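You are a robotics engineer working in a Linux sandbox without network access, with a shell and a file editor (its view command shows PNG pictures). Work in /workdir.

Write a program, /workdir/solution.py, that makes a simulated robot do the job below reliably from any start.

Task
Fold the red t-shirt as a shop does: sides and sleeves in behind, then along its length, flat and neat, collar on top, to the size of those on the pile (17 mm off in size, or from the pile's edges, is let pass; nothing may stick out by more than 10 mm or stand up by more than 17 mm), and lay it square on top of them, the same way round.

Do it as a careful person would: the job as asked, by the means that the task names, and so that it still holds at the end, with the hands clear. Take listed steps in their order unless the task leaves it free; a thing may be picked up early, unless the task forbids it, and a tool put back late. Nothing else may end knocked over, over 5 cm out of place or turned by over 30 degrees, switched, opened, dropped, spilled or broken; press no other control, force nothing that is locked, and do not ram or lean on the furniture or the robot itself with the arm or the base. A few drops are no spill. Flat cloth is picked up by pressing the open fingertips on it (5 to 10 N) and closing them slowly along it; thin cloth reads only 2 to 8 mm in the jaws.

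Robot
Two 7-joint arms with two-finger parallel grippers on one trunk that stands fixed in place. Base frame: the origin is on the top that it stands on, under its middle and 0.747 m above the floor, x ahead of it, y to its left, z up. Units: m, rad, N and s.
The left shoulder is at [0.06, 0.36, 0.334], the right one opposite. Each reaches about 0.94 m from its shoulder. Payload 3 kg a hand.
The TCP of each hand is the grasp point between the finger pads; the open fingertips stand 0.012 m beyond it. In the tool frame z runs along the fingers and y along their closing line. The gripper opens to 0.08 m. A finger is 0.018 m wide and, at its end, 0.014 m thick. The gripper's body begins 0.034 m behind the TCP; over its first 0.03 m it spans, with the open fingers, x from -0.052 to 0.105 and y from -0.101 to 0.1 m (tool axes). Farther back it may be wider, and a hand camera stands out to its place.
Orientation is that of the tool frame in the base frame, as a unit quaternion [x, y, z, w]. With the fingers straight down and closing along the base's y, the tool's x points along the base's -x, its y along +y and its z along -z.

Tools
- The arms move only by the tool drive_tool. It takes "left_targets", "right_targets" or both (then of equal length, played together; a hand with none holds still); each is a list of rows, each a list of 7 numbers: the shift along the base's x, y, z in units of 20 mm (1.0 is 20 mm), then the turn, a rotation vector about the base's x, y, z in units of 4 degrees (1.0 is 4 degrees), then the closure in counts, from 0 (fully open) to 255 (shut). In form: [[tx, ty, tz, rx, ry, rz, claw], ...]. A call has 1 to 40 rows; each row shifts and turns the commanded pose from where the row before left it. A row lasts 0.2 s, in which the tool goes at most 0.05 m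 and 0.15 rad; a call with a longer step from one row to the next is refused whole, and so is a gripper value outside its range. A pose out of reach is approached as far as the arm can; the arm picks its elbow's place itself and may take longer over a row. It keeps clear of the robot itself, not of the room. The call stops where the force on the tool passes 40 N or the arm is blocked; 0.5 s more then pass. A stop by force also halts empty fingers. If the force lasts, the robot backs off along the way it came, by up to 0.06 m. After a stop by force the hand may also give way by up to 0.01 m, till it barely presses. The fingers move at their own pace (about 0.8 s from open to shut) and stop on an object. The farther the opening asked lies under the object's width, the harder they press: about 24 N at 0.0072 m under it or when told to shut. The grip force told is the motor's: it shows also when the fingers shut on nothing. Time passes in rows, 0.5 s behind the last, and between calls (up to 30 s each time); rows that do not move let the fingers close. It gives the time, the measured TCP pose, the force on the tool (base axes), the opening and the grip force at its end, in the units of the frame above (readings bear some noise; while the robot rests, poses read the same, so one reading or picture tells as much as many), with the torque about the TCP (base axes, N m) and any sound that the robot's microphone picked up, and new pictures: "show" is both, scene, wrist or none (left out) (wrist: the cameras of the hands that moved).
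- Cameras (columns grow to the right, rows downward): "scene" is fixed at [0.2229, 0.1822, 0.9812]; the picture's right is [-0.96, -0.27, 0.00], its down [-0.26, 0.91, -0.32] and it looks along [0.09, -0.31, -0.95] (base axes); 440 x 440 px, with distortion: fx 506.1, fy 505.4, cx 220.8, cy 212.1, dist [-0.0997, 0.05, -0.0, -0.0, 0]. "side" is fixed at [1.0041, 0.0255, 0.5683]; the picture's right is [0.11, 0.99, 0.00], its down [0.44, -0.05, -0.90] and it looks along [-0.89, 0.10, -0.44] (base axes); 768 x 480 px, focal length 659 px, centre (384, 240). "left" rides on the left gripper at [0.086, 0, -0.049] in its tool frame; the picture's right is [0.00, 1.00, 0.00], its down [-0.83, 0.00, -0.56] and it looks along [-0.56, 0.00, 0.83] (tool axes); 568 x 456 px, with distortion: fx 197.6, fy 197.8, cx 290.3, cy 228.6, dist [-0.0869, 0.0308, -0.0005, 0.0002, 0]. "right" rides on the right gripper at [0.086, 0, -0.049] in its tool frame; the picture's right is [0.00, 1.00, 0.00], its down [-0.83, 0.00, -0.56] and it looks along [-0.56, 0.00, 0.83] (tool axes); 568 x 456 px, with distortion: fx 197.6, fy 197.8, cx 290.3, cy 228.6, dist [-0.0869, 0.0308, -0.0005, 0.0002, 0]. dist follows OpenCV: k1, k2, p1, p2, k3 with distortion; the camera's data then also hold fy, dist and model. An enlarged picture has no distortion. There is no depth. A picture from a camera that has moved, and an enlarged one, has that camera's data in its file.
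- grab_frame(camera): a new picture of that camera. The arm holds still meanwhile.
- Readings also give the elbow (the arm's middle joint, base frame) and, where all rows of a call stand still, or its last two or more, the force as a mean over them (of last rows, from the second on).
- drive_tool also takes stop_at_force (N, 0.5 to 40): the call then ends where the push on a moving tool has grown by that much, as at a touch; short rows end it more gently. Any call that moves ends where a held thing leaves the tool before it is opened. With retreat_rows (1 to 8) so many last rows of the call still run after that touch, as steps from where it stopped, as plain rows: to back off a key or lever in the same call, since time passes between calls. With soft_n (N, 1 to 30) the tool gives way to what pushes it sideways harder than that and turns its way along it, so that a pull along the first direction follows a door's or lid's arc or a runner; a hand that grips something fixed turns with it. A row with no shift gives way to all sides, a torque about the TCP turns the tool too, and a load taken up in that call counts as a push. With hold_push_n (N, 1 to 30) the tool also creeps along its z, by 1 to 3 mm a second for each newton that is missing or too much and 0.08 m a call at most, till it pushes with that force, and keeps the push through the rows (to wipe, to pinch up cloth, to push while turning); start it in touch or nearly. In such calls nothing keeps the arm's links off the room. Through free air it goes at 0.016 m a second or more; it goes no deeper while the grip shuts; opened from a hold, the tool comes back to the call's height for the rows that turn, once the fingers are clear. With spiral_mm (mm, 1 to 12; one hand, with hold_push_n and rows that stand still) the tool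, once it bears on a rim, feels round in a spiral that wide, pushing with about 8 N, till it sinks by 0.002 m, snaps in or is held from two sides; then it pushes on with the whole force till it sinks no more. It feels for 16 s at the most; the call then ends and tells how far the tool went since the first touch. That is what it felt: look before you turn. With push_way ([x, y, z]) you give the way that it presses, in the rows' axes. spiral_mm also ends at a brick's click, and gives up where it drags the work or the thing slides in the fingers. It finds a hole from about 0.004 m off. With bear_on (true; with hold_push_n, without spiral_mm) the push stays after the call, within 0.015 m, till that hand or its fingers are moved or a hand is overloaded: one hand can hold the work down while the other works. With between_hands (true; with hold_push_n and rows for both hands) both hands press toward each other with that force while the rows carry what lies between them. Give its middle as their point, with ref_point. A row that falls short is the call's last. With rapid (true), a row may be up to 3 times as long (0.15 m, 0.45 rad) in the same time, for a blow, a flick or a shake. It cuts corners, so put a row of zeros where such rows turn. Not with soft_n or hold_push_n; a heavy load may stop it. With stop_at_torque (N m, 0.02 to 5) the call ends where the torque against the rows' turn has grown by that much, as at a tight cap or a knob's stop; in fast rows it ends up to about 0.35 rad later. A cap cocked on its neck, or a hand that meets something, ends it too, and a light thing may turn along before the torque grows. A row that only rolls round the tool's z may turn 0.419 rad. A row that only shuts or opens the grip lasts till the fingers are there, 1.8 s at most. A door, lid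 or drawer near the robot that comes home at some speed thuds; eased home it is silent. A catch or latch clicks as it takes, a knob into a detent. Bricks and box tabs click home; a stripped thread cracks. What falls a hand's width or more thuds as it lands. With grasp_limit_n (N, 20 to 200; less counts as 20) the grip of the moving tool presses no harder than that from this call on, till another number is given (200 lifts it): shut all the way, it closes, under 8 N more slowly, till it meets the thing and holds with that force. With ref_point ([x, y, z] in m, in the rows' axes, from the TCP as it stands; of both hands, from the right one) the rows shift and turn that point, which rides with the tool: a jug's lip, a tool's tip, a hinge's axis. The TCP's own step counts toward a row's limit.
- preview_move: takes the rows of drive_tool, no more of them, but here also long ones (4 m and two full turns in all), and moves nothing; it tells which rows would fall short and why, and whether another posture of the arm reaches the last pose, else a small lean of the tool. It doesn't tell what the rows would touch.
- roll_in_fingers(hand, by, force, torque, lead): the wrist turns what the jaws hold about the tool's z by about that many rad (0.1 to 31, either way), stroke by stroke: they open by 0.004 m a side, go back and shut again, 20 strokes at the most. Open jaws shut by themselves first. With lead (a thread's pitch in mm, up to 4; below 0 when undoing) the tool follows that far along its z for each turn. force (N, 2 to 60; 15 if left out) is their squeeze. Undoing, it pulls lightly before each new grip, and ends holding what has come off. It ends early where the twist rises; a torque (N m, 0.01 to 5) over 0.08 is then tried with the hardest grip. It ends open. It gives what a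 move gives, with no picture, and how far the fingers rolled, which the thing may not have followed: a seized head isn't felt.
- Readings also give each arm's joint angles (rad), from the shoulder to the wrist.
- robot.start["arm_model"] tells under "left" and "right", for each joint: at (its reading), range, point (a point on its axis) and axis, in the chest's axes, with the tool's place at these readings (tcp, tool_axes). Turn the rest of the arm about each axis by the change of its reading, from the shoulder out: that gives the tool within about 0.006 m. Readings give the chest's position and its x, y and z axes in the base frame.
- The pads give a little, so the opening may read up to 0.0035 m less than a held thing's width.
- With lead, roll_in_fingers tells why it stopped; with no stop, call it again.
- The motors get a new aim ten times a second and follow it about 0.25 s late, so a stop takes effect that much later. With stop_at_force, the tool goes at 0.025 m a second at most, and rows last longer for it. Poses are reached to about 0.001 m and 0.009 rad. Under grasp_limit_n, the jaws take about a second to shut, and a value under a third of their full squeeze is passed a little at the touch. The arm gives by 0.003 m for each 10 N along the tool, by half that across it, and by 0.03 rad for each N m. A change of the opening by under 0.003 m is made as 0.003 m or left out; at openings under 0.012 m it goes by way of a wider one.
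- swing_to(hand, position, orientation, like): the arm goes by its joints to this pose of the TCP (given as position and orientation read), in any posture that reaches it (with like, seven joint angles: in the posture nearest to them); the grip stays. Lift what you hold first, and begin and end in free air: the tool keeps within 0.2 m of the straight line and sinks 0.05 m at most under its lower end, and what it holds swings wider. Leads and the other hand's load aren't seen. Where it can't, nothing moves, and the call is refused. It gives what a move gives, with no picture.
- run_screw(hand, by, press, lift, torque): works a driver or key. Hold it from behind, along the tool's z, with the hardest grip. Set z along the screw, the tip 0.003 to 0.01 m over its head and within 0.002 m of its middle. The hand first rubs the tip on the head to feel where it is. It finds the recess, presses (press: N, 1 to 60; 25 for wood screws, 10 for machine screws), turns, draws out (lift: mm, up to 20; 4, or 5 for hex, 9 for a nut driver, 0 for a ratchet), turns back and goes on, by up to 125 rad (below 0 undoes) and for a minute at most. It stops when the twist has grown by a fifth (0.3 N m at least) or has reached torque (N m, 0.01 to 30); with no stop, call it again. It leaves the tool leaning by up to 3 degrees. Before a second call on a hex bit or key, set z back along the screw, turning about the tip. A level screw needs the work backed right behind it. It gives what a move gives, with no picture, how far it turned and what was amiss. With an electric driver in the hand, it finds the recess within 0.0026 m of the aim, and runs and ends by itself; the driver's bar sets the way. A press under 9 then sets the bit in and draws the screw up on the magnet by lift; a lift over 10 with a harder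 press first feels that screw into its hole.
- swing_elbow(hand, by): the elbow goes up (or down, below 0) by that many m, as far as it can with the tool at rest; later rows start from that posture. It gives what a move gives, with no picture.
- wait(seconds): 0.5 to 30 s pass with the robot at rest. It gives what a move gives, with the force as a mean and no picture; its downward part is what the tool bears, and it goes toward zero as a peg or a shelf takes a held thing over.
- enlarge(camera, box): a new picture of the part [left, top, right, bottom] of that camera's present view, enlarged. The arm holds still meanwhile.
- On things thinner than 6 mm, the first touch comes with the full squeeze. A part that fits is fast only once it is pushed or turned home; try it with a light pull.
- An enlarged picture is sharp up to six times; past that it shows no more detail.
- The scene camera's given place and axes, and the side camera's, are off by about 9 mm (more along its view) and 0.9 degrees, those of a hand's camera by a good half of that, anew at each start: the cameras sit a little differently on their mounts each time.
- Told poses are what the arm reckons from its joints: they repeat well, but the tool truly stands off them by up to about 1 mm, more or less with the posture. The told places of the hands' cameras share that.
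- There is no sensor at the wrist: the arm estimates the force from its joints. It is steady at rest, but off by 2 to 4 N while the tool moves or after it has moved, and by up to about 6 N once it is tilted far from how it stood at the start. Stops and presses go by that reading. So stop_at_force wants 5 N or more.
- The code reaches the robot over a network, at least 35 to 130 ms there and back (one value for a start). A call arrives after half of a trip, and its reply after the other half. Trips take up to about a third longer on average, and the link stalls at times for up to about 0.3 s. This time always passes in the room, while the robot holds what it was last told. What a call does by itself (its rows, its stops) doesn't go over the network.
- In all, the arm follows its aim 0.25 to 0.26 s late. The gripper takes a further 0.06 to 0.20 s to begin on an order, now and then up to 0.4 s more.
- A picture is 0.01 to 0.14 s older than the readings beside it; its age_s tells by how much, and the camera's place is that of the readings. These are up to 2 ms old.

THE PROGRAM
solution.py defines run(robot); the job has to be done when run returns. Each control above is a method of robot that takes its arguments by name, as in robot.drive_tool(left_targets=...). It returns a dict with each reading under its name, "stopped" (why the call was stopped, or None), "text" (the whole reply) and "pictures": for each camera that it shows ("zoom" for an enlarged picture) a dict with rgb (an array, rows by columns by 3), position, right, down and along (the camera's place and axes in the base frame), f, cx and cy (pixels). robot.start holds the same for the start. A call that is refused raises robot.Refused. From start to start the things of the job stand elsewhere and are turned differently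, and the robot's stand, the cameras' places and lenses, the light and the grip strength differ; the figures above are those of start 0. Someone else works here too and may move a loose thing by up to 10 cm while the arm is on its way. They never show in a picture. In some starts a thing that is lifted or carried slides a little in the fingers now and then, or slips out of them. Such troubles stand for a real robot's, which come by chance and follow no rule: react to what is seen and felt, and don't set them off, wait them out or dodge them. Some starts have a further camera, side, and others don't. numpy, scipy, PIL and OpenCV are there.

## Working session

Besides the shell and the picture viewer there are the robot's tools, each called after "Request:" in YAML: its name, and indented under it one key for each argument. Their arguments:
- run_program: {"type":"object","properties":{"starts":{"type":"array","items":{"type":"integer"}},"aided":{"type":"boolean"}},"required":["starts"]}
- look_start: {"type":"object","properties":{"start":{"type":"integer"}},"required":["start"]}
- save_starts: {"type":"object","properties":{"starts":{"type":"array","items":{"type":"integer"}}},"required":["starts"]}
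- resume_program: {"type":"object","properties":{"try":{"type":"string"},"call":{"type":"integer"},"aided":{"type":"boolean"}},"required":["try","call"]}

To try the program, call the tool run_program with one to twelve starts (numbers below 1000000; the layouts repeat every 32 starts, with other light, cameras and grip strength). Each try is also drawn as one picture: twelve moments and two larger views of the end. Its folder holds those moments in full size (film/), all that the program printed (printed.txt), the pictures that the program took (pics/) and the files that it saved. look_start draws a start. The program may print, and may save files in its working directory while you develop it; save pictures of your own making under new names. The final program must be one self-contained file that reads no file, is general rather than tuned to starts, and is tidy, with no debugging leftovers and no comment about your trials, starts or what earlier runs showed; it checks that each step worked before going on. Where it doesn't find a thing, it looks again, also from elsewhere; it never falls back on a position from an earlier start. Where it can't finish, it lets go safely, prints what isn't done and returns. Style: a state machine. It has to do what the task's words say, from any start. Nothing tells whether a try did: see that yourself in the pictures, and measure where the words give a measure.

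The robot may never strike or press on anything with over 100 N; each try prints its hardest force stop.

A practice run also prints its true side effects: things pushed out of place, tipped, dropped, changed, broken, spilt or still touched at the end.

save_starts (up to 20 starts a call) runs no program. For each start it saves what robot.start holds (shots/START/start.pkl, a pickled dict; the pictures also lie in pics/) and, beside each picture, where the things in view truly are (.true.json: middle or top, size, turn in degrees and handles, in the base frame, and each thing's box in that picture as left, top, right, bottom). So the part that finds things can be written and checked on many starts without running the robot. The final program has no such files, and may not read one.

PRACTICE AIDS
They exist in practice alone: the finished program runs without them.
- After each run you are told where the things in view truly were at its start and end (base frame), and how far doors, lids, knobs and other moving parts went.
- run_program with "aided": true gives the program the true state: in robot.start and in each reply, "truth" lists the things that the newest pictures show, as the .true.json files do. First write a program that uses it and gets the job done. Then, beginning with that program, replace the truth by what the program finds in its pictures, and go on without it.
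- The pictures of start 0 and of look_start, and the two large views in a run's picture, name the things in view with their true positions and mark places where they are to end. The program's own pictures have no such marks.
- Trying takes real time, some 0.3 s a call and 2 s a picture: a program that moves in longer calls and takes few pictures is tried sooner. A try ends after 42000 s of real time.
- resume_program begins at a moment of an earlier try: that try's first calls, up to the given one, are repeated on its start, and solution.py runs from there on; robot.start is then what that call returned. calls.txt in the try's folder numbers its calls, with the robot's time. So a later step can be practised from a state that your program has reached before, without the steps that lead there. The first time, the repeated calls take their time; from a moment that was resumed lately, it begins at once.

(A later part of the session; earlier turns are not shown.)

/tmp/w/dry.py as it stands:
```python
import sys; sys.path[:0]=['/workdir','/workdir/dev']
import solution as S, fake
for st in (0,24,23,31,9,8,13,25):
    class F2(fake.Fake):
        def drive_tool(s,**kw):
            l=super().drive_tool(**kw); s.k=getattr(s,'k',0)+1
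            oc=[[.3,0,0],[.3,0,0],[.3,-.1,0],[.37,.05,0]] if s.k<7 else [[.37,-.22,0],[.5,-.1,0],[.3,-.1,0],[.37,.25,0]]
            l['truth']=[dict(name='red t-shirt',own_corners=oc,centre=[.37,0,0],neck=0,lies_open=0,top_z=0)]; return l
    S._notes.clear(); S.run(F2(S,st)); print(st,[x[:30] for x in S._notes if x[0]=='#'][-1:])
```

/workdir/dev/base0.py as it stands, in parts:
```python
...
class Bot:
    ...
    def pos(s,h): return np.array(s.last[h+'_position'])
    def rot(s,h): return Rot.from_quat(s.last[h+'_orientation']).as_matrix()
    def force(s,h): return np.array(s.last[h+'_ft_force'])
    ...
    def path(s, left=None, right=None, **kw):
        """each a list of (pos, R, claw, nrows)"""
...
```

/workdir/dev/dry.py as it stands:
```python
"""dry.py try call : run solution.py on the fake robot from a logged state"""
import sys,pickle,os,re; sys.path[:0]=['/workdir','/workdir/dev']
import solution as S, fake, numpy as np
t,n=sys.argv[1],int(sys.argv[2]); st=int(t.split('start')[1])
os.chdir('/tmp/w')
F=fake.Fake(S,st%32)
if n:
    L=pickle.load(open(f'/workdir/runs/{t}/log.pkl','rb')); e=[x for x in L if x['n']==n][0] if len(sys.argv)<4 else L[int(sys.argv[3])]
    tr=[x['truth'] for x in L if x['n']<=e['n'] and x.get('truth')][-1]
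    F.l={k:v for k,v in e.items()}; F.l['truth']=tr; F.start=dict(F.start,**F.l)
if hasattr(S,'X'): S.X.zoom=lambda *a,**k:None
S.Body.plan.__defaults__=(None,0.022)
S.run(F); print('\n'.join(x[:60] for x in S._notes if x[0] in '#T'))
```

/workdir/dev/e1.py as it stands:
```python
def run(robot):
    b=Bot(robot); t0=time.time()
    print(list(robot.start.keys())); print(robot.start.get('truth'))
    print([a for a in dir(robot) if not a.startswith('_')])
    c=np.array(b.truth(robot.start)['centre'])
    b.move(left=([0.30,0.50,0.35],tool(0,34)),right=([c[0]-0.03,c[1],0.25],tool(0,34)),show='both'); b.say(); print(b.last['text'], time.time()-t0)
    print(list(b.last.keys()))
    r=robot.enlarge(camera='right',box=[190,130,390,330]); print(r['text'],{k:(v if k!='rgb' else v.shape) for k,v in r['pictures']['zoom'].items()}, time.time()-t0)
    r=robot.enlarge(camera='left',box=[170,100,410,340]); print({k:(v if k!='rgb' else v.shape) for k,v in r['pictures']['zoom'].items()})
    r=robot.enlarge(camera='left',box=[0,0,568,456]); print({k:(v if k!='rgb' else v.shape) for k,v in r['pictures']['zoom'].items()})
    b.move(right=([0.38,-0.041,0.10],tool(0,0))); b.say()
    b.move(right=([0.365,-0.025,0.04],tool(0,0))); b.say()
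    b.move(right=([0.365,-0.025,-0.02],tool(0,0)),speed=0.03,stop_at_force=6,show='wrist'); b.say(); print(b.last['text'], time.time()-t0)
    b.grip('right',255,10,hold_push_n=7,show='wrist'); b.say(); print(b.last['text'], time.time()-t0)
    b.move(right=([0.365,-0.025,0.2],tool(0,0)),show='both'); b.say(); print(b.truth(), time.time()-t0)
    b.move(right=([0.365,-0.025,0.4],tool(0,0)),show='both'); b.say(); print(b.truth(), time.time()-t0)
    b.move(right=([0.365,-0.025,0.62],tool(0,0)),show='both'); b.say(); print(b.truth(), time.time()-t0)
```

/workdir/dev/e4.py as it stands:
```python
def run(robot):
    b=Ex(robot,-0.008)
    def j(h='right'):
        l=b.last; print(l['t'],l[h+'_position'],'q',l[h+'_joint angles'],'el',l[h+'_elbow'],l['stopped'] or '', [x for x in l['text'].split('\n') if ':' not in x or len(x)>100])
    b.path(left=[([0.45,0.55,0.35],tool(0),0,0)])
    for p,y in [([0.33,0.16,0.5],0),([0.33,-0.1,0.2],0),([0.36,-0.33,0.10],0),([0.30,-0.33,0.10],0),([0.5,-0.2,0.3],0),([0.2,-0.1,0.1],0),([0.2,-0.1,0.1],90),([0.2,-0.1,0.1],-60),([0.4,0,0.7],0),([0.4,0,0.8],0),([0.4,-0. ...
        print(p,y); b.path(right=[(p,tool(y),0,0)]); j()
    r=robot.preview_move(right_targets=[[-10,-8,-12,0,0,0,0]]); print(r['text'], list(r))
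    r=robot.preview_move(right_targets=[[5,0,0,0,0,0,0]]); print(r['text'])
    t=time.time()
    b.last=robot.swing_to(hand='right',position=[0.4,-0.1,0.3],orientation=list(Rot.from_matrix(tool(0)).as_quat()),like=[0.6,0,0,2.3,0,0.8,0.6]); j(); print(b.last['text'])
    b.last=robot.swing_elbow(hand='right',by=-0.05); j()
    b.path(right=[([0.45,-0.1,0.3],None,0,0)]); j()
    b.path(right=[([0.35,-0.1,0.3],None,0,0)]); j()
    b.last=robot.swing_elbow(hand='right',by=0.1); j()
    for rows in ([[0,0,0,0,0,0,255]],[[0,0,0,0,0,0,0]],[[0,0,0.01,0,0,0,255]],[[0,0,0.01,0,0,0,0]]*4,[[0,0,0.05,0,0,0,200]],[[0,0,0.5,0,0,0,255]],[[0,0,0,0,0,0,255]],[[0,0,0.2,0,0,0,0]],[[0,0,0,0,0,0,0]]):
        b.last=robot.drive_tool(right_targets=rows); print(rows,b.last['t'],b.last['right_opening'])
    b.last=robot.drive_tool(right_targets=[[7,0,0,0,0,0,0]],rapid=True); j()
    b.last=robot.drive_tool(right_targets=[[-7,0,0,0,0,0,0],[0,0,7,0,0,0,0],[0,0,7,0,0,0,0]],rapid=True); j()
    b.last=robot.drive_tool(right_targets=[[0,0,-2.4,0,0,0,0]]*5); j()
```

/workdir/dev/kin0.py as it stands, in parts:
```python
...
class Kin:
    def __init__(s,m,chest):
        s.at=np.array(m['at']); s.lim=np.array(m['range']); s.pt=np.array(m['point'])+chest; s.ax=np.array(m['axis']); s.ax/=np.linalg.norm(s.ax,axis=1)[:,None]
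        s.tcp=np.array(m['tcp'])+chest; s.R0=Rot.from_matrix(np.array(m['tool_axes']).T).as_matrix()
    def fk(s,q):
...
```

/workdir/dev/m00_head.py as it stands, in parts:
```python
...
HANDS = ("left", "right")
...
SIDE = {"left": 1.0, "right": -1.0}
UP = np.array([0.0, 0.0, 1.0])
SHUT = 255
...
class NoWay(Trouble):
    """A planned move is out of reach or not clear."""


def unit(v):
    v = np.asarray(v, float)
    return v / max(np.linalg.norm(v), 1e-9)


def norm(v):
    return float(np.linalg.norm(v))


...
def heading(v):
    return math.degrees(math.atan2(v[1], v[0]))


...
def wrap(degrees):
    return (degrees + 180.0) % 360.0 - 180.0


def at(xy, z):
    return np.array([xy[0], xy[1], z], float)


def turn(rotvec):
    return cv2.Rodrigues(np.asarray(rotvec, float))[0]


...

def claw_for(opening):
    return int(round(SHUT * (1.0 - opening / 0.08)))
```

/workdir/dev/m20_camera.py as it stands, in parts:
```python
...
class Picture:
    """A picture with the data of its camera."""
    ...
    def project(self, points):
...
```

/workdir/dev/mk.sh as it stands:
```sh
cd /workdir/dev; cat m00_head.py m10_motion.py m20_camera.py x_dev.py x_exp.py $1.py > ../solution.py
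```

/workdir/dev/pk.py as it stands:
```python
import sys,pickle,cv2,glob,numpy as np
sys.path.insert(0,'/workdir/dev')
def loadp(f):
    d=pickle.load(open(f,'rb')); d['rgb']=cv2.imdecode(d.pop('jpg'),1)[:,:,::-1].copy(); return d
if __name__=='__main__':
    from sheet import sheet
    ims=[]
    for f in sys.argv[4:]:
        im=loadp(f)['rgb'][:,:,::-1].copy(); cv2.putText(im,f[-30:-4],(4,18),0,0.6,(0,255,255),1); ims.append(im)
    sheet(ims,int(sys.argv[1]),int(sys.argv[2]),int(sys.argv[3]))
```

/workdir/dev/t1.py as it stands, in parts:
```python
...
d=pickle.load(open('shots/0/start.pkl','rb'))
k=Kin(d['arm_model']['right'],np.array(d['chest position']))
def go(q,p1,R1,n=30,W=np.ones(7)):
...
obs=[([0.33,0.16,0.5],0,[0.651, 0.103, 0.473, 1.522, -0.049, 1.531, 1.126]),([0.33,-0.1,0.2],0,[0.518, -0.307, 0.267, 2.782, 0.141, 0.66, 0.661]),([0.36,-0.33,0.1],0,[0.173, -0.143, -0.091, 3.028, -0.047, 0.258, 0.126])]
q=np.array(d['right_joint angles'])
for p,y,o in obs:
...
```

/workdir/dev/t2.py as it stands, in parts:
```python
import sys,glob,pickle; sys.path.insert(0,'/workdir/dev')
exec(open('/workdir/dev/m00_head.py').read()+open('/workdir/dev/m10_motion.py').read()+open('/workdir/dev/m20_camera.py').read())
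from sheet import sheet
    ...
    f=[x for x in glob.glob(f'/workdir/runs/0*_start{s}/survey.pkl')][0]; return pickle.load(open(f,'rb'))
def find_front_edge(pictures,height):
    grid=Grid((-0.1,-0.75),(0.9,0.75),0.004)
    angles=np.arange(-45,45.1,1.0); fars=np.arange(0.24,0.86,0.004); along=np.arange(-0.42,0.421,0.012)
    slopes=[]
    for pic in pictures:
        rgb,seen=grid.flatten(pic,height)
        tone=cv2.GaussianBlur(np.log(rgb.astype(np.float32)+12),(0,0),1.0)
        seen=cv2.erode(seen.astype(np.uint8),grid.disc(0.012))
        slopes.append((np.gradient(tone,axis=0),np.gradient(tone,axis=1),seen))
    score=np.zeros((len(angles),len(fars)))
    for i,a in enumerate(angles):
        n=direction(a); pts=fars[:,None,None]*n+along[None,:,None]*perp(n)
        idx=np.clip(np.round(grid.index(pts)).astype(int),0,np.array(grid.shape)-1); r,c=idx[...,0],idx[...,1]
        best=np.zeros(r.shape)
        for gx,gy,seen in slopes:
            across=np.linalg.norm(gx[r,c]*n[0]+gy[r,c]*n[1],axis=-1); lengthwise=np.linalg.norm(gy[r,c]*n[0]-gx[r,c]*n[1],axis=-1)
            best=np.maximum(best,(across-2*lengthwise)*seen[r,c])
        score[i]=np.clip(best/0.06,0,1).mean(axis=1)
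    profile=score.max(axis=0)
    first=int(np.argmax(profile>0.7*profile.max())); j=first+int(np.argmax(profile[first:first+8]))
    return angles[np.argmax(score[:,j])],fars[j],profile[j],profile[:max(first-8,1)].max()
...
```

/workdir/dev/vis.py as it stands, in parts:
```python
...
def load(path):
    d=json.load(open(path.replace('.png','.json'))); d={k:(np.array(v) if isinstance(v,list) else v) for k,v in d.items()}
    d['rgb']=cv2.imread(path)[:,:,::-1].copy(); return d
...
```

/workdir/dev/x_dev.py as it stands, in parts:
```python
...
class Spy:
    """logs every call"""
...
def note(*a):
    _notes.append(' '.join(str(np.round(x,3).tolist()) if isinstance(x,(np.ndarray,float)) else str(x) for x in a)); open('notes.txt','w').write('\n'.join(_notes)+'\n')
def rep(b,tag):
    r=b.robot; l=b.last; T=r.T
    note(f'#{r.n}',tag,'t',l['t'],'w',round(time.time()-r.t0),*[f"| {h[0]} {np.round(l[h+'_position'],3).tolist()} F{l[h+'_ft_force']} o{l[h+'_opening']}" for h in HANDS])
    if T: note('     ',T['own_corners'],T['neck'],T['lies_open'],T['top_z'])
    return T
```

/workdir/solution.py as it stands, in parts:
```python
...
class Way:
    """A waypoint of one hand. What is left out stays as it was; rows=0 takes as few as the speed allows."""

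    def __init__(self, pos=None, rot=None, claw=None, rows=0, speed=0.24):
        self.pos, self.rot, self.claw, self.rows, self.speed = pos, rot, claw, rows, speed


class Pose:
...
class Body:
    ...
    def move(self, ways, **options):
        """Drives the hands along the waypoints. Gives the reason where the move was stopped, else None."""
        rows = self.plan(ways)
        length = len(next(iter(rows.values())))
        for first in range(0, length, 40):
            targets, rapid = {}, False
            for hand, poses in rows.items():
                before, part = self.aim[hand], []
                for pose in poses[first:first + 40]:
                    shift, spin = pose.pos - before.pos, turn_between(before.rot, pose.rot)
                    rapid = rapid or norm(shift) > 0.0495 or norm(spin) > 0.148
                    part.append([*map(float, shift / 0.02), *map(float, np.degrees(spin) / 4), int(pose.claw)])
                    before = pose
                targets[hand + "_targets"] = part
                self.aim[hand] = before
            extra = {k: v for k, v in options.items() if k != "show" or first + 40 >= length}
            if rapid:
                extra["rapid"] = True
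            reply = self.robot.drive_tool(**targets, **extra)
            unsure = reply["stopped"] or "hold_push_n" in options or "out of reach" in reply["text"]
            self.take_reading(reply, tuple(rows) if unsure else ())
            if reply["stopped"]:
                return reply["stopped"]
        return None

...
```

```bash
cd /workdir; mkdir -p dev/old; cp dev/m00_head.py dev/m10_motion.py dev/x_exp.py dev/fake.py dev/old/; python3 - <<'E'
s=open('dev/m00_head.py').read()
a=s.index("def turn(rotvec)"); b=s.index("def claw_for")
s=s[:a]+s[b:]
open('dev/m00_head.py','w').write(s)
E
cat > dev/m10_motion.py <<'E'


# ----------------------------------------------------------------------------------------------
# Arms: kinematics, clearance and motion
#
# A pose is six numbers: the place of the fingertips, then yaw, pitch and roll in degrees. With all
# angles zero the fingers point down and close along y, and the camera is on the side of the robot.
# Pitch tips the wrist away from the camera, roll tips it along the closing line.
# ----------------------------------------------------------------------------------------------

FINGER_END = 0.012
FINGERS_DOWN = np.diag([-1.0, 1.0, -1.0])
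# Balls round the wrist, gripper, camera and fingers, in the tool frame: x, y, z, radius.
HAND_BALLS = np.array([
    [0, 0, -0.235, 0.055], [0, 0, -0.185, 0.055], [0, 0, -0.13, 0.062],
    [0, 0.07, -0.068, 0.038], [0, -0.07, -0.068, 0.038], [0, 0.025, -0.068, 0.038],
    [0, -0.025, -0.068, 0.038], [-0.032, 0, -0.066, 0.026], [0.05, 0, -0.08, 0.025],
    [0.086, 0, -0.058, 0.025], [0, 0.03, -0.015, 0.024], [0, -0.03, -0.015, 0.024]])
# The lowest corners of the gripper's body and camera, in the tool frame.
HAND_CORNERS = np.array([[x, side * y, -0.034] for side in (1, -1)
                         for x, y in ((-0.052, 0.02), (-0.025, 0.1), (0.025, 0.1), (0.105, 0.025))])
LINK_RADII = np.array([0.085, 0.075, 0.07, 0.07, 0.07, 0.068, 0.068, 0.068, 0.065] + [0.052] * 6)
BALL_RADII = np.concatenate([LINK_RADII, HAND_BALLS[:, 3]])
BALL_LINKS = [0, 0, 0, 0, 1, 1, 2, 2, 3] + [4] * 6 + [6] * len(HAND_BALLS)
COLUMN, MOVING, HAND = slice(0, 4), slice(4, None), slice(len(LINK_RADII), None)
# The camera mast on the robot's stand, as balls: x, y, z, radius.
MAST_BALLS = np.array([[0, 0, 0.03, 0.06], [0.03, 0, 0.09, 0.04]]
                      + [[-0.02 - 0.1 * z, 0, z, 0.04] for z in np.arange(0.12, 0.95, 0.07)])


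def rotation(poses):
    """Orientation matrices of poses."""
    angles = np.asarray(poses)[..., 3:] * [1, 1, -1]
    matrices = Rotation.from_euler("ZYX", angles.reshape(-1, 3), degrees=True).as_matrix() @ FINGERS_DOWN
    return matrices.reshape(angles.shape[:-1] + (3, 3))


def ball_gap(a, radii_a, b, radii_b):
    """Least gap between two sets of balls; leading axes are kept."""
    square = (a * a).sum(-1)[..., :, None] + (b * b).sum(-1)[..., None, :] - 2 * a @ np.swapaxes(b, -1, -2)
    return (np.sqrt(np.maximum(square, 0)) - radii_a[:, None] - radii_b).min(axis=(-1, -2))


class Arm:
    """Kinematics of one arm, from the model that the robot tells. Works on many postures at once."""

    def __init__(self, model, chest):
        self.zero = np.array(model["at"])
        self.limits = np.array(model["range"])
        self.limits[3, 0] = 0.75  # a stretched elbow counts as a joint's end
        points, axes = np.array(model["point"]) + chest, np.array([unit(a) for a in model["axis"]])
        self.foot = points[0, :2]
        self.joints = np.stack([np.c_[points, np.ones(7)], np.c_[axes, np.zeros(7)]], -1)
        self.twists = np.zeros((7, 4, 4))
        self.twists[:, :3, :3] = np.cross(np.eye(3), axes[:, None])
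        self.twists[:, :3, 3] = np.cross(points, axes)
        self.squares = self.twists @ self.twists
        self.tool = np.eye(4)
        self.tool[:3, :3] = Rotation.from_matrix(np.array(model["tool_axes"]).T).as_matrix()
        self.tool[:3, 3] = np.array(model["tcp"]) + chest
        shoulder, elbow, wrist = points[1], points[3], points[4]
        fore = axes[4] * np.sign(axes[4] @ (wrist - elbow))
        balls = [at(shoulder, 0.08), at(shoulder, 0.2), shoulder + 0.055 * axes[1], shoulder - 0.055 * axes[1],
                 (shoulder + points[2]) / 2, 0.8 * points[2] + 0.2 * shoulder,
                 elbow + 0.045 * axes[3], elbow - 0.045 * axes[3], wrist - 0.27 * fore]
        balls += [wrist - back * fore + side * wide * axes[5]
                  for back, wide in ((0.17, 0.05), (0.085, 0.065), (0.0, 0.065)) for side in (1, -1)]
        balls += list(self.tool[:3, 3] + HAND_BALLS[:, :3] @ self.tool[:3, :3].T)
        self.ball_points = np.c_[balls, np.ones(len(balls))][..., None]

    def frames(self, q):
        turned = (q - self.zero)[..., None, None]
        frames = np.eye(4) + np.sin(turned) * self.twists + (1 - np.cos(turned)) * self.squares
        for i in range(1, 7):
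            frames[..., i, :, :] = frames[..., i - 1, :, :] @ frames[..., i, :, :]
        return frames

    def balls(self, q):
        return (self.frames(q)[..., BALL_LINKS, :3, :] @ self.ball_points)[..., 0]

    def slack(self, q):
        """How far each joint is from its nearer end."""
        return np.minimum(q - self.limits[:, 0], self.limits[:, 1] - q)

    def follow(self, q, paths, rounds):
        """Joint angles along paths of poses, reached by the least joint motion as the robot does it."""
        rots = rotation(paths)
        places = paths[..., :3] - FINGER_END * rots[..., 2]
        q = np.tile(q, (len(paths), 1))
        joints, misses = np.empty(paths.shape[:2] + (7,)), np.empty(paths.shape[:2])
        for step in range(paths.shape[1]):
            for _ in range(rounds):
                frames = self.frames(q)
                tool = frames[:, 6] @ self.tool
                spin = rots[:, step] @ np.swapaxes(tool[:, :3, :3], 1, 2)
                error = np.concatenate([places[:, step] - tool[:, :3, 3],
                                        (spin[:, [2, 0, 1], [1, 2, 0]] - spin[:, [1, 2, 0], [2, 0, 1]]) / 2], 1)
                lines = frames[:, :, :3] @ self.joints
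                lever, axes = tool[:, None, :3, 3] - lines[..., 0], lines[..., 1]
                jacobian = np.concatenate([axes[..., [1, 2, 0]] * lever[..., [2, 0, 1]]
                                           - axes[..., [2, 0, 1]] * lever[..., [1, 2, 0]], axes], 2)
                pull = np.linalg.solve(np.swapaxes(jacobian, 1, 2) @ jacobian + 1e-4 * np.eye(6), error[..., None])
                q = q + np.clip((jacobian @ pull)[..., 0], -0.6, 0.6)
            joints[:, step], misses[:, step] = q, np.linalg.norm(error, axis=1)
        return joints, misses


class Way:
    """A waypoint of one hand.

    Without a place the hand stays where it is. Without a yaw it keeps the one it has, plus spin.
    give tells by how many degrees yaw, pitch and roll may depart from these wishes at little cost;
    with give=None the whole orientation stays as it was, but for spin.
    """

    def __init__(self, tip=None, yaw=None, pitch=0.0, roll=0.0, give=None, spin=0.0, claw=None, rows=1, speed=0.24):
        self.tip, self.yaw, self.pitch, self.roll, self.give = tip, yaw, pitch, roll, give
        self.spin, self.claw, self.rows, self.speed = spin, claw, rows, speed


EXACT, FREE, LEVEL = (0, 0, 0), (60, 40, 30), (25, 30, 0)


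class Stance:
    """What a hand is told, and the joint angles that go with it."""

    def __init__(self, pose, claw, q):
        self.pose, self.claw, self.q = pose, claw, q


class Body:
    """Moves the hands along waypoints, choosing their orientations so that the arms reach and keep clear."""

    def __init__(self, robot):
        self.robot = robot
        chest = np.array(robot.start["chest position"])
        self.arms = {h: Arm(robot.start["arm_model"][h], chest) for h in HANDS}
        self.walls = [(np.array([-1.0, 0.0]), 0.2)]
        self.table = 0.0
        self.pile = None
        self.last = robot.start
        self.now = {h: Stance(np.zeros(6), 0 if self.opening(h) > 0.02 else SHUT, None) for h in HANDS}
        self.take_reading(robot.start, HANDS)

    def opening(self, hand):
        return self.last[hand + "_opening"]

    def tip(self, hand):
        """The measured place of the fingertips."""
        along = Rotation.from_quat(self.last[hand + "_orientation"]).apply(UP)
        return np.array(self.last[hand + "_position"]) + FINGER_END * along

    def take_reading(self, reply, reset=()):
        self.last = reply
        for hand, old in self.now.items():
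            pose = old.pose
            if hand in reset:
                matrix = Rotation.from_quat(reply[hand + "_orientation"]).as_matrix() @ FINGERS_DOWN
                yaw, pitch, roll = Rotation.from_matrix(matrix).as_euler("ZYX", degrees=True)
                pose = np.r_[self.tip(hand), pose[3] + wrap(yaw - pose[3]), pitch, -roll]
            self.now[hand] = Stance(pose, old.claw, np.array(reply[hand + "_joint angles"]))

    def margins(self, paths, start, rounds):
        """Follows paths on the model. Gives the joint angles and, for each step, what is left to each limit."""
        joints, balls, left = {}, {}, {}
        for hand, arm in self.arms.items():
            if hand not in paths:
                balls[hand] = arm.balls(start[hand].q)
                continue
            q, misses = arm.follow(start[hand].q, paths[hand], rounds)
            joints[hand], balls[hand] = q, arm.balls(q)
            moving, radii = balls[hand][..., MOVING, :], BALL_RADII[MOVING]
            room = [(far - moving[..., :2] @ normal - radii).min(-1) for normal, far in self.walls]
            room.append(ball_gap(moving, radii, MAST_BALLS[:, :3], MAST_BALLS[:, 3]))
            room.append(ball_gap(balls[hand][..., HAND, :], BALL_RADII[HAND],
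                                 balls[hand][..., COLUMN, :], BALL_RADII[COLUMN]))
            corners = paths[hand][..., None, :3] + (HAND_CORNERS - FINGER_END * UP) @ np.swapaxes(
                rotation(paths[hand]), -1, -2)
            floor = corners[..., 2] - self.table
            if self.pile is not None:
                floor = np.minimum(floor, self.pile.distance(corners))
            left.update({(hand, "reach"): arm.slack(q), (hand, "aim"): -misses[..., None],
                         (hand, "room"): np.stack(room, -1), (hand, "floor"): floor})
        left["other", "room"] = ball_gap(balls["left"], BALL_RADII, balls["right"], BALL_RADII)[..., None]
        return joints, left

    @staticmethod
    def keys(pose, ways):
        """The wished poses from this one on, and for each open choice how it changes them."""
        poses, choices = [pose], []
        for i, way in enumerate(ways, 1):
            pose = pose.copy()
            pose[:3] = pose[:3] if way.tip is None else way.tip
            pose[3] = (pose[3] if way.yaw is None else way.yaw) + way.spin
            if way.give is not None:
                pose[4:] = way.pitch, way.roll
                for column, give in enumerate(way.give, 3):
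                    if give:
                        effect = np.zeros((len(ways) + 1, 6))
                        for j in range(i, len(ways) + 1):
                            later = ways[j - 1]
                            if j > i and (later.yaw is not None if column == 3 else later.give is not None):
                                break
                            effect[j, column] = give
                        choices.append(effect)
            poses.append(pose)
        return np.array(poses), choices

    @staticmethod
    def blend(counts):
        """The matrix that spreads key poses evenly over so many steps each."""
        marks = np.concatenate([i + np.arange(1, n + 1) / n for i, n in enumerate(counts)])
        return np.maximum(0, 1 - np.abs(marks[:, None] - np.arange(len(counts) + 1)))

    @staticmethod
    def evened(ways):
        length = max(len(w) for w in ways.values())
        return {h: list(w) + [Way()] * (length - len(w)) for h, w in ways.items()}

    def arrange(self, ways, start=None, rounds=7):
        """Settles the open orientations. Gives the cost and waypoints with nothing left open."""
        start, ways = start or self.now, self.evened(ways)
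        keys, effects = {}, []
        for hand in ways:
            keys[hand], choices = self.keys(start[hand].pose, ways[hand])
            effects += [(hand, effect) for effect in choices]
        count = len(effects)
        basis = {h: np.array([e * (owner == h) for owner, e in effects]).reshape(count, *keys[h].shape) for h in ways}
        steps = np.max([np.maximum(np.linalg.norm(np.diff(k[:, :3], axis=0), axis=1) / 0.07,
                                   np.abs(np.diff(k[:, 3:], axis=0)).max(axis=1) / 25) for k in keys.values()], axis=0)
        opened = np.any([[bool(w.give and any(w.give)) for w in ways[h]] for h in ways], axis=0)
        blend = self.blend(np.maximum(np.ceil(steps), 1 + opened).astype(int))
        wanted = {"reach": (0.22, 0.07), "aim": (-0.02, 0.01), "room": (0.05, 0.015), "floor": (0.02, 0.006)}

        def strains(x):
            paths = {h: blend @ (keys[h] + np.tensordot(x, basis[h], 1)) for h in ways}
            joints, left = self.margins(paths, start, 2)
            parts = [np.maximum(0, wanted[kind][0] - value) / wanted[kind][1] for (_, kind), value in left.items()]
            for hand, q in joints.items():
                parts += [np.diff(q, axis=1) / 1.5, q[:, -1:, 2] / 0.8]
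            return np.concatenate([x] + [p.reshape(len(x), -1) for p in parts], axis=1)

        x = np.zeros(count)
        cost = float((strains(x[None]) ** 2).sum())
        for _ in range(rounds if count else 0):
            probe = strains(x + np.vstack([np.zeros(count), 0.02 * np.eye(count)]))
            slope = (probe[1:] - probe[0]) / 0.02
            trials = np.array([x - np.linalg.solve(slope @ slope.T + damping * np.eye(count), slope @ probe[0])
                               for damping in (0.0, 1.0, 4.0, 16.0, 64.0, 256.0, 2000.0, 20000.0)])
            costs = (strains(trials) ** 2).sum(axis=1)
            gain = cost - costs.min()
            if gain > 0:
                x, cost = trials[costs.argmin()], float(costs.min())
            if gain < 0.05 + 0.01 * cost:
                break
        settled = {}
        for hand in ways:
            poses = (keys[hand] + np.tensordot(x, basis[hand], 1))[1:]
            settled[hand] = [Way(p[:3], *p[3:], EXACT, claw=w.claw, rows=w.rows, speed=w.speed)
                             for p, w in zip(poses, ways[hand])]
        return cost, settled

    def rows(self, ways, start=None):
        """One stance for each row of the move, checked on the model. Raises NoWay."""
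        start, ways = start or self.now, self.evened(ways)
        keys = {h: self.keys(start[h].pose, w)[0] for h, w in ways.items()}
        counts = np.max([[max(way.rows, norm(step[:3]) / (0.2 * way.speed), norm(step[3:]) / 8.0) - 1e-6
                          for way, step in zip(ways[h], np.diff(keys[h], axis=0))] for h in ways], axis=0)
        counts = np.ceil(counts).astype(int)
        paths = {h: np.vstack([k[:1], self.blend(counts) @ k])[None] for h, k in keys.items()}
        joints, left = self.margins(paths, start, 3)
        least = {"reach": (0.03, 0.01), "aim": (-0.006, 0.0), "room": (0.008, 0.002), "floor": (0.002, 0.002)}
        for (hand, kind), value in left.items():
            bound, play = least[kind]
            short = (value[0] < np.minimum(bound, value[0, 0] - play)).any(axis=1)
            if short.any():
                place = next(iter(paths.values()))[0, short.argmax(), :3]
                raise NoWay(f"not enough {kind} for the {hand} arm near {np.round(place, 2)}")
        stances = {}
        for hand in ways:
            claw, claws = start[hand].claw, []
            for way, n in zip(ways[hand], counts):
                claw = claw if way.claw is None else way.claw
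                claws += [claw] * n
            stances[hand] = [Stance(*s) for s in zip(paths[hand][0, 1:], claws, joints[hand][0, 1:])]
        return stances

    def foresee(self, ways, start=None):
        """The stances of both hands after these waypoints. Raises NoWay."""
        start = start or self.now
        stances = self.rows(ways, start)
        return {h: stances[h][-1] if h in stances else start[h] for h in HANDS}

    def choose(self, options, start=None, enough=0.0):
        """The cheapest of several moves that can be made, as (index, cost, waypoints). Raises NoWay."""
        best, why = None, NoWay("there is no move to choose from")
        for index, ways in enumerate(options):
            cost, settled = self.arrange(ways, start)
            if best is None or cost < best[1]:
                try:
                    self.rows(settled, start)
                except NoWay as refusal:
                    why = refusal
                    continue
                best = index, cost, settled
                if cost < enough:
                    break
        if best is None:
            raise why
        return best

    def move(self, ways, **options):
        """Drives the hands along the waypoints. Gives the reason where the move was stopped, else None."""
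        if any(w.give and any(w.give) for hand in ways for w in ways[hand]):
            ways = self.arrange(ways)[1]
        stances = self.rows(ways)
        length = len(next(iter(stances.values())))
        for first in range(0, length, 40):
            call = {k: v for k, v in options.items() if k != "show" or first + 40 >= length}
            for hand in ways:
                part = [self.now[hand]] + stances[hand][first:first + 40]
                poses = np.array([s.pose for s in part])
                rots = rotation(poses)
                shifts = np.diff(poses[:, :3] - FINGER_END * rots[..., 2], axis=0)
                spins = Rotation.from_matrix(rots[1:] @ np.swapaxes(rots[:-1], 1, 2)).as_rotvec()
                if np.linalg.norm(shifts, axis=1).max() > 0.0499 or np.linalg.norm(spins, axis=1).max() > 0.149:
                    call["rapid"] = True
                call[hand + "_targets"] = [[*map(float, shift / 0.02), *map(float, np.degrees(spin) / 4), int(s.claw)]
                                           for shift, spin, s in zip(shifts, spins, part[1:])]
                self.now[hand] = part[-1]
            reply = self.robot.drive_tool(**call)
            unsure = reply["stopped"] or "hold_push_n" in options or "out of reach" in reply["text"]
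            self.take_reading(reply, tuple(ways) if unsure else ())
            if reply["stopped"]:
                return reply["stopped"]
        return None

    def wait(self, seconds):
        self.take_reading(self.robot.wait(seconds=seconds))
E
cat > dev/fake.py <<'E'
"""kinematic stand-in for dry runs"""
import pickle, numpy as np, json
from scipy.spatial.transform import Rotation
class Fake:
    class Refused(Exception): pass
    def __init__(s,S,start=0):
        s.S=S; s.start=pickle.load(open(f'/workdir/shots/{start}/start.pkl','rb'))
        s.start['truth']=json.load(open(f'/workdir/shots/{start}/pics/000_scene.true.json'))['things']
        s.l={k:v for k,v in s.start.items() if k not in('pictures','arm_model')}
        s.arms={h:S.Arm(s.start['arm_model'][h],np.array(s.start['chest position'])) for h in S.HANDS}; s.floor=-0.006
    def drive_tool(s,**kw):
        l=dict(s.l); n=0; l['stopped']=None
        for h in s.S.HANDS:
            rows=kw.get(h+'_targets')
            if not rows: continue
            p=np.array(l[h+'_position']); R=Rotation.from_quat(l[h+'_orientation']).as_matrix(); q=np.array(l[h+'_joint angles']); path=[]
            for r in rows:
                p=p+np.array(r[:3])*0.02; R=Rotation.from_rotvec(np.radians(r[3:6])*4).as_matrix()@R
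                if 'stop_at_force' in kw and (p+0.012*R[:,2])[2]<s.floor: p[2]=s.floor-0.012*R[2,2]; l['stopped']='the push grew by as much as was asked'
                e=Rotation.from_matrix(R@s.S.FINGERS_DOWN).as_euler('ZYX',degrees=True); path.append(np.r_[p+0.012*R[:,2],e*[1,1,-1]])
            q=s.arms[h].follow(q,np.array([path]),4)[0][0,-1]
            l[h+'_position']=list(p); l[h+'_orientation']=list(Rotation.from_matrix(R).as_quat()); l[h+'_joint angles']=list(q); l[h+'_opening']=max(0.003,0.08*(1-rows[-1][6]/255)); n=len(rows)
        l['t']=round(l['t']+0.5+0.2*n,1); l['text']=''; s.l=l; return l
    def enlarge(s,**kw): return s.l
    def grab_frame(s,**kw): return s.l
    def wait(s,**kw): return s.l
E
cat > dev/x_exp.py <<'E'
class X:
    def __init__(s,robot,zt):
        s.r=Spy(robot); s.b=Body(s.r); s.zt=s.b.table=zt
    def touch(s,h,depth=0.04):
        b=s.b; b.move({h:[Way(b.now[h].pose[:3]-depth*UP,speed=0.025)]},stop_at_force=6)
    def shut(s,hands,lift=0.02,**k):
        b=s.b; b.move({h:[Way(b.tip(h)-0.001*UP,claw=SHUT),Way(rows=2),Way(b.tip(h)+lift*UP,rows=2)] for h in hands},**k)
    def pinch(s,spec,then=None,op=0.04,lift=0.02,z=None,give=LEVEL,enough=8):
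        "spec: hand -> (place, closing heading); then: ways afterwards. Returns those, settled."
        b=s.b; opts=[]; z=s.zt if z is None else z
        import itertools
        def yaws(h):
            p,c=spec[h]; rad=heading(np.asarray(p)-b.arms[h].foot); y=[rad+wrap(c+k-rad) for k in(90,-90)]
            return sorted(y,key=lambda v:abs(v-rad))
        for ys in itertools.product(*[yaws(h) for h in spec]):
            w={h:[Way(at(spec[h][0],z+0.11),y,10,give=give,claw=claw_for(op)),Way(at(spec[h][0],z+0.02)),Way(at(spec[h][0],z))] for h,y in zip(spec,ys)}
            for h in then or {}: w[h]=w.get(h,[Way()]*3)+then[h]
            opts.append(w)
        t=time.time(); i,c,w=b.choose(opts,enough=enough); note('plan',i,c,time.time()-t,*[np.array([[v.yaw,v.pitch,v.roll] for v in (w[h][0],w[h][-1])]).round() for h in w])
        b.move({h:w[h][:2] for h in spec})
        for h in spec: s.touch(h)
        rep(b,'touch'); s.shut(spec,lift,show='wrist'); rep(b,'shut')
        return {h:v[3:] for h,v in w.items()}
    def let(s,hands,op=0.04,up=0.1):
        b=s.b; b.move({h:[Way(claw=claw_for(op)),Way(b.tip(h)+up*UP)] for h in hands})
    def zoom(s,h,c,half=0.28,z=0):
        pic=Picture(s.r.grab_frame(camera=h)['pictures'][h])
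        px=pic.project(np.array([[c[0]+i*half,c[1]+j*half,z] for i in(-1,1) for j in(-1,1)]))
        lo=np.clip(px.min(0),0,pic.size); hi=np.clip(px.max(0),0,pic.size)
        s.r.enlarge(camera=h,box=[int(lo[0]),int(lo[1]),int(hi[0]),int(hi[1])])
    def side(s): s.r.grab_frame(camera='side')
    def look(s,c=(0.33,0),half=0.25,tag='look',hands=HANDS):
        s.b.move({h:[Way([0.42,SIDE[h]*0.2,0.36],0,28,give=(10,5,10))] for h in HANDS})
        for h in hands: s.zoom(h,c,half)
        s.side(); return rep(s.b,tag)
def part(w,a,b=None): return {h:v[a:b] for h,v in w.items()}
def run(robot):
    try: go(robot)
    except Trouble as e: note('TROUBLE',e); print(e)
E
cat > dev/e7.py <<'E'
def go(robot):
    x=X(robot,-0.004); b=x.b; zt=x.zt
    def ends(c,z,a):
        u=np.array([math.cos(math.radians(a)),0,math.sin(math.radians(a))])
        return {'left':np.array([c,0.154,zt])+u*(z+0.07),'right':np.array([c,-0.154,zt])+u*z}
    F=0.49; w={}
    for h in HANDS:
        w[h]=[Way({'left':[0.25,0.2,0.26],'right':[0.46,-0.02,0.23]}[h],give=FREE,spin=-10,rows=6),Way(ends(0.36,0.42,90)[h],give=FREE,spin=-20,rows=7),Way(rows=3),
              Way(ends(0.32,0.32,90)[h],give=FREE,rows=4),Way(ends(F,0.045,15)[h],give=FREE,rows=12)]+[Way(ends(F,0.045,a)[h]) for a in range(30,171,14)]
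    t=time.time(); c,w=b.arrange(w); note('plan',c,time.time()-t,*[np.array([[v.yaw,v.pitch,v.roll] for v in w[h][:5]]).round() for h in w])
    b.move(part(w,0,3),show='both'); rep(b,'hang'); x.side()
    b.move(part(w,3,5),show='both'); rep(b,'laid'); x.side()
    b.move(part(w,5),show='both'); rep(b,'folded'); x.side()
    x.let(HANDS); x.look((0.36,0))
E
sed -i '/plan.__defaults__/d; s/x\[:60\] for x in S._notes if x\[0\] in .#T./x[:(60 if x[0]=="#" else 300)] for x in S._notes if x[0] in "#Tp"/' dev/dry.py
sh dev/mk.sh e7; python3 dev/dry.py 013_start0 4
```

```text
plan 8.637 0.317 [[-92.0, 44.0, -4.0], [-92.0, 6.0, 7.0], [-92.0, 6.0, 7.0], [-94.0, 1.0, 6.0], [-94.0, 0.0, 1.0]] [[-58.0, 15.0, 21.0], [-79.0, -8.0, 2.0], [-79.0, -8.0, 2.0], [-78.0, 1.0, 10.0], [-76.0, 4.0, 3.0]]
#1 hang t 59.3 w 0 | l [0.361, 0.153, 0.498] F[2.7, -0.8, 1.
#3 laid t 63.0 w 0 | l [0.601, 0.154, 0.038] F[2.7, -0.8, 1.
#5 folded t 65.7 w 0 | l [0.377, 0.154, 0.028] F[2.7, -0.8, 
#9 look t 69.9 w 0 | l [0.423, 0.201, 0.371] F[2.7, -0.8, 1.
```

Request:
resume_program:
  try: "013_start0"
  call: 24
  aided: true

```text
start 0: the program ran to its end; ended at 72 s after 13 calls; force stops 0; side effects: none; picture: runs/014_start0/film.png
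truly, at the start (base frame, m): red t-shirt middle [0.292, 0.045, 0.014], its own corners (two of the hem, then the upper outer ends) [[0.328, 0.087, -0.004], [0.291, 0.038, -0.006], [0.236, 0.087, -0.006], [0.38, -0.041, -0.006]], the middle of its top edge [0.265, -0.006, -0.005], 22% lying open; folded blue t-shirt middle [0.279, 0.497, 0.045], turned 71.0 degrees; folded yellow t-shirt middle [0.271, 0.503, 0.023], turned 72.0 degrees; folded green t-shirt middle [0.275, 0.494, 0.003], turned 70.0 degrees
truly, at the end (base frame, m): red t-shirt middle [0.387, 0.039, 0.006], its own corners (two of the hem, then the upper outer ends) [[0.454, -0.163, 0.01], [0.345, -0.162, -0.006], [0.306, 0.134, -0.005], [0.382, 0.173, 0.014]], the middle of its top edge [0.38, 0.114, -0.004], 47% lying open
```

```bash
cd /workdir; cat runs/014_start0/notes.txt; cd runs/014_start0; python3 ../../dev/pk.py 3 568 400 p*_side.pkl p001_scene.pkl p*zoom.pkl
```

```text
plan 8.523 0.351 [[-89.0, 44.0, -5.0], [-89.0, 5.0, 7.0], [-89.0, 5.0, 7.0], [-92.0, 1.0, 6.0], [-91.0, 0.0, 1.0]] [[-59.0, 15.0, 21.0], [-79.0, -9.0, 2.0], [-79.0, -9.0, 2.0], [-77.0, 1.0, 10.0], [-75.0, 4.0, 3.0]]
#1 hang t 59.8 w 38 | l [0.362, 0.153, 0.498] F[1.5, 0.5, 0.3] o0.0035 | r [0.36, -0.152, 0.428] F[-1.0, -0.4, -1.0] o0.0023
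      [[0.36, -0.155, 0.418], [0.407, -0.166, 0.12], [0.292, 0.141, 0.033], [0.36, 0.172, 0.486]] [0.392, 0.127, 0.261] 0.17 0.5
#3 laid t 63.8 w 70 | l [0.6, 0.154, 0.038] F[0.4, 1.0, 0.9] o0.0035 | r [0.535, -0.154, 0.019] F[-1.5, -1.0, 0.9] o0.0023
      [[0.535, -0.155, 0.009], [0.345, -0.162, -0.006], [0.306, 0.134, -0.005], [0.6, 0.172, 0.024]] [0.389, 0.116, -0.005] 0.63 0.045
#5 folded t 66.8 w 94 | l [0.376, 0.153, 0.028] F[-0.9, 1.8, 1.5] o0.0035 | r [0.447, -0.155, 0.015] F[-1.0, 0.9, 0.8] o0.0023
      [[0.447, -0.155, 0.005], [0.345, -0.162, -0.006], [0.306, 0.134, -0.005], [0.376, 0.171, 0.014]] [0.38, 0.114, -0.006] 0.47 0.039
#13 look t 71.6 w 115 | l [0.423, 0.2, 0.372] F[0.4, 1.9, -1.0] o0.0398 | r [0.425, -0.2, 0.371] F[-1.5, 1.2, -0.4] o0.0394
      [[0.454, -0.163, 0.01], [0.345, -0.162, -0.006], [0.306, 0.134, -0.005], [0.382, 0.173, 0.014]] [0.38, 0.114, -0.004] 0.47 0.04
```

View /workdir/v/a.png

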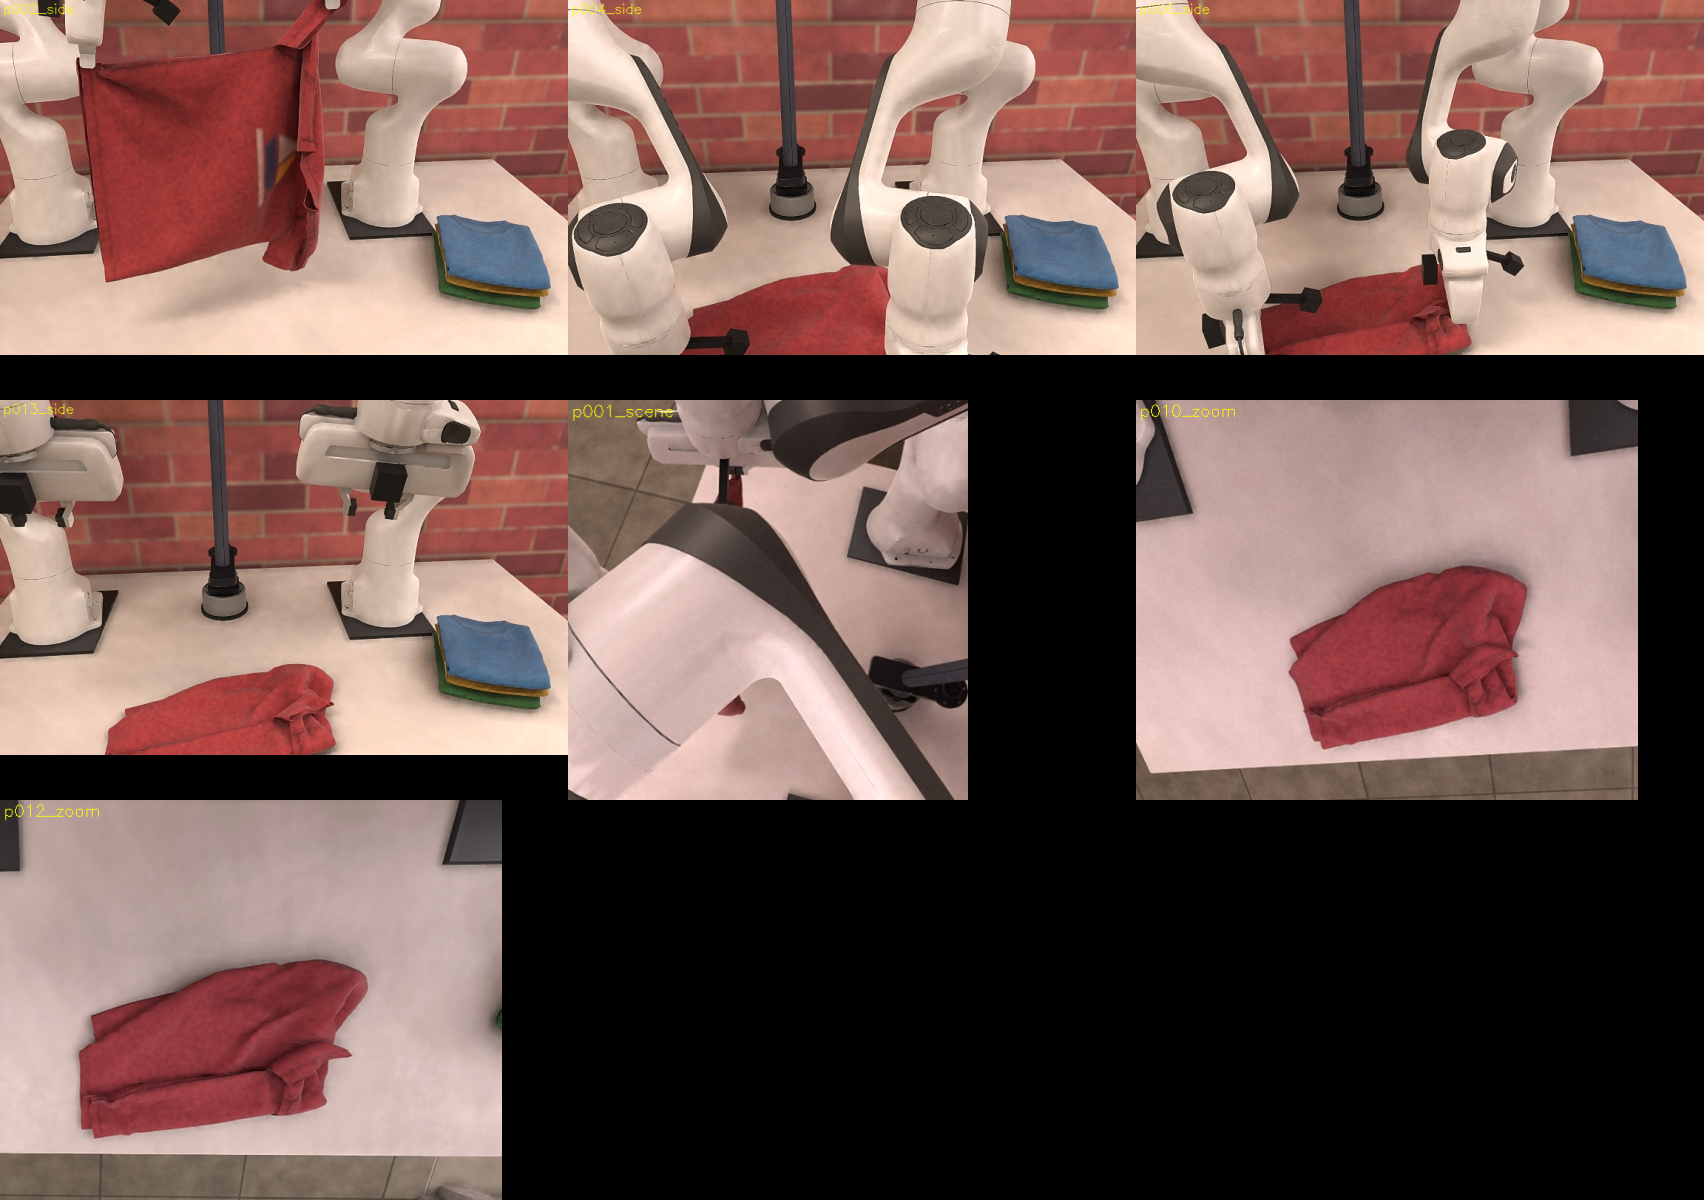

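```bash
cd /workdir; cat > dev/e8.py <<'E'
def go(robot):
    x=X(robot,-0.004); b=x.b; zt=x.zt
    b.move({'left':[Way(claw=claw_for(0.04)),Way([0.3,0.2,0.15],0,20,give=FREE)]},show='wrist')
    oc=np.array(x.r.T['own_corners'])
    spec={'left':(oc[0,:2]+[-0.011,-0.011],-45),'right':(oc[1,:2]+[-0.011,0.011],45)}
    D=0.125
    w=x.pinch(spec,{h:[Way([0.42,SIDE[h]*D,0.25],give=FREE),Way([0.5,SIDE[h]*D,0.47],give=FREE)] for h in HANDS})
    b.move(w)
    for D in (0.13,0.135,0.14,0.145):
        b.move({h:[Way([0.5,SIDE[h]*D,0.47]),Way(rows=2)] for h in HANDS},show='scene'); rep(b,'str')
        if b.last['right_ft_force'][1]-b.last['left_ft_force'][1]>12: break
    x.side(); D-=0.005
    b.move({h:[Way([0.54,SIDE[h]*D,0.45],rows=3),Way([0.22,SIDE[h]*D,0.14],give=FREE,rows=10),Way([0.10,SIDE[h]*D,0.01],give=FREE,rows=6)] for h in HANDS},show='scene'); rep(b,'laid')
    x.let(HANDS); x.look((0.31,0))
E
sh dev/mk.sh e8; python3 dev/dry.py 012_start0 2
```

```text
plan 0 0.776 0.06 [[44.0, 12.0, 0.0], [42.0, 0.0, 2.0]] [[-44.0, 12.0, 0.0], [-42.0, 1.0, -3.0]]
#4 touch t 55.6 w 0 | l [0.497, 0.148, 0.006] F[2.7, 0.9, 1.
#5 shut t 57.1 w 0 | l [0.497, 0.148, 0.026] F[2.7, 0.9, 1.4
#7 str t 60.9 w 0 | l [0.5, 0.13, 0.482] F[2.7, 0.9, 1.4] o0
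#8 str t 62.0 w 0 | l [0.5, 0.135, 0.482] F[2.7, 0.9, 1.4] o
#9 str t 63.1 w 0 | l [0.5, 0.14, 0.482] F[2.7, 0.9, 1.4] o0
#10 str t 64.2 w 0 | l [0.5, 0.145, 0.482] F[2.7, 0.9, 1.4] 
#12 laid t 68.5 w 0 | l [0.107, 0.138, 0.02] F[2.7, 0.9, 1.4
#15 look t 72.1 w 0 | l [0.426, 0.2, 0.371] F[2.7, 0.9, 1.4]
```

Request:
resume_program:
  try: "012_start0"
  call: 20
  aided: true

```text
start 0: the program ran to its end; ended at 75 s after 19 calls; force stops 0; side effects: none; picture: runs/015_start0/film.png
truly, at the start (base frame, m): red t-shirt middle [0.292, 0.045, 0.014], its own corners (two of the hem, then the upper outer ends) [[0.328, 0.087, -0.004], [0.291, 0.038, -0.006], [0.236, 0.087, -0.006], [0.38, -0.041, -0.006]], the middle of its top edge [0.265, -0.006, -0.005], 22% lying open; folded blue t-shirt middle [0.279, 0.497, 0.045], turned 71.0 degrees; folded yellow t-shirt middle [0.271, 0.503, 0.023], turned 72.0 degrees; folded green t-shirt middle [0.275, 0.494, 0.003], turned 70.0 degrees
truly, at the end (base frame, m): red t-shirt middle [0.27, 0.024, -0.001], its own corners (two of the hem, then the upper outer ends) [[0.103, 0.149, 0.026], [0.096, -0.132, 0.012], [0.352, -0.161, -0.006], [0.281, 0.16, -0.006]], the middle of its top edge [0.47, 0.042, -0.006], 83% lying open
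```

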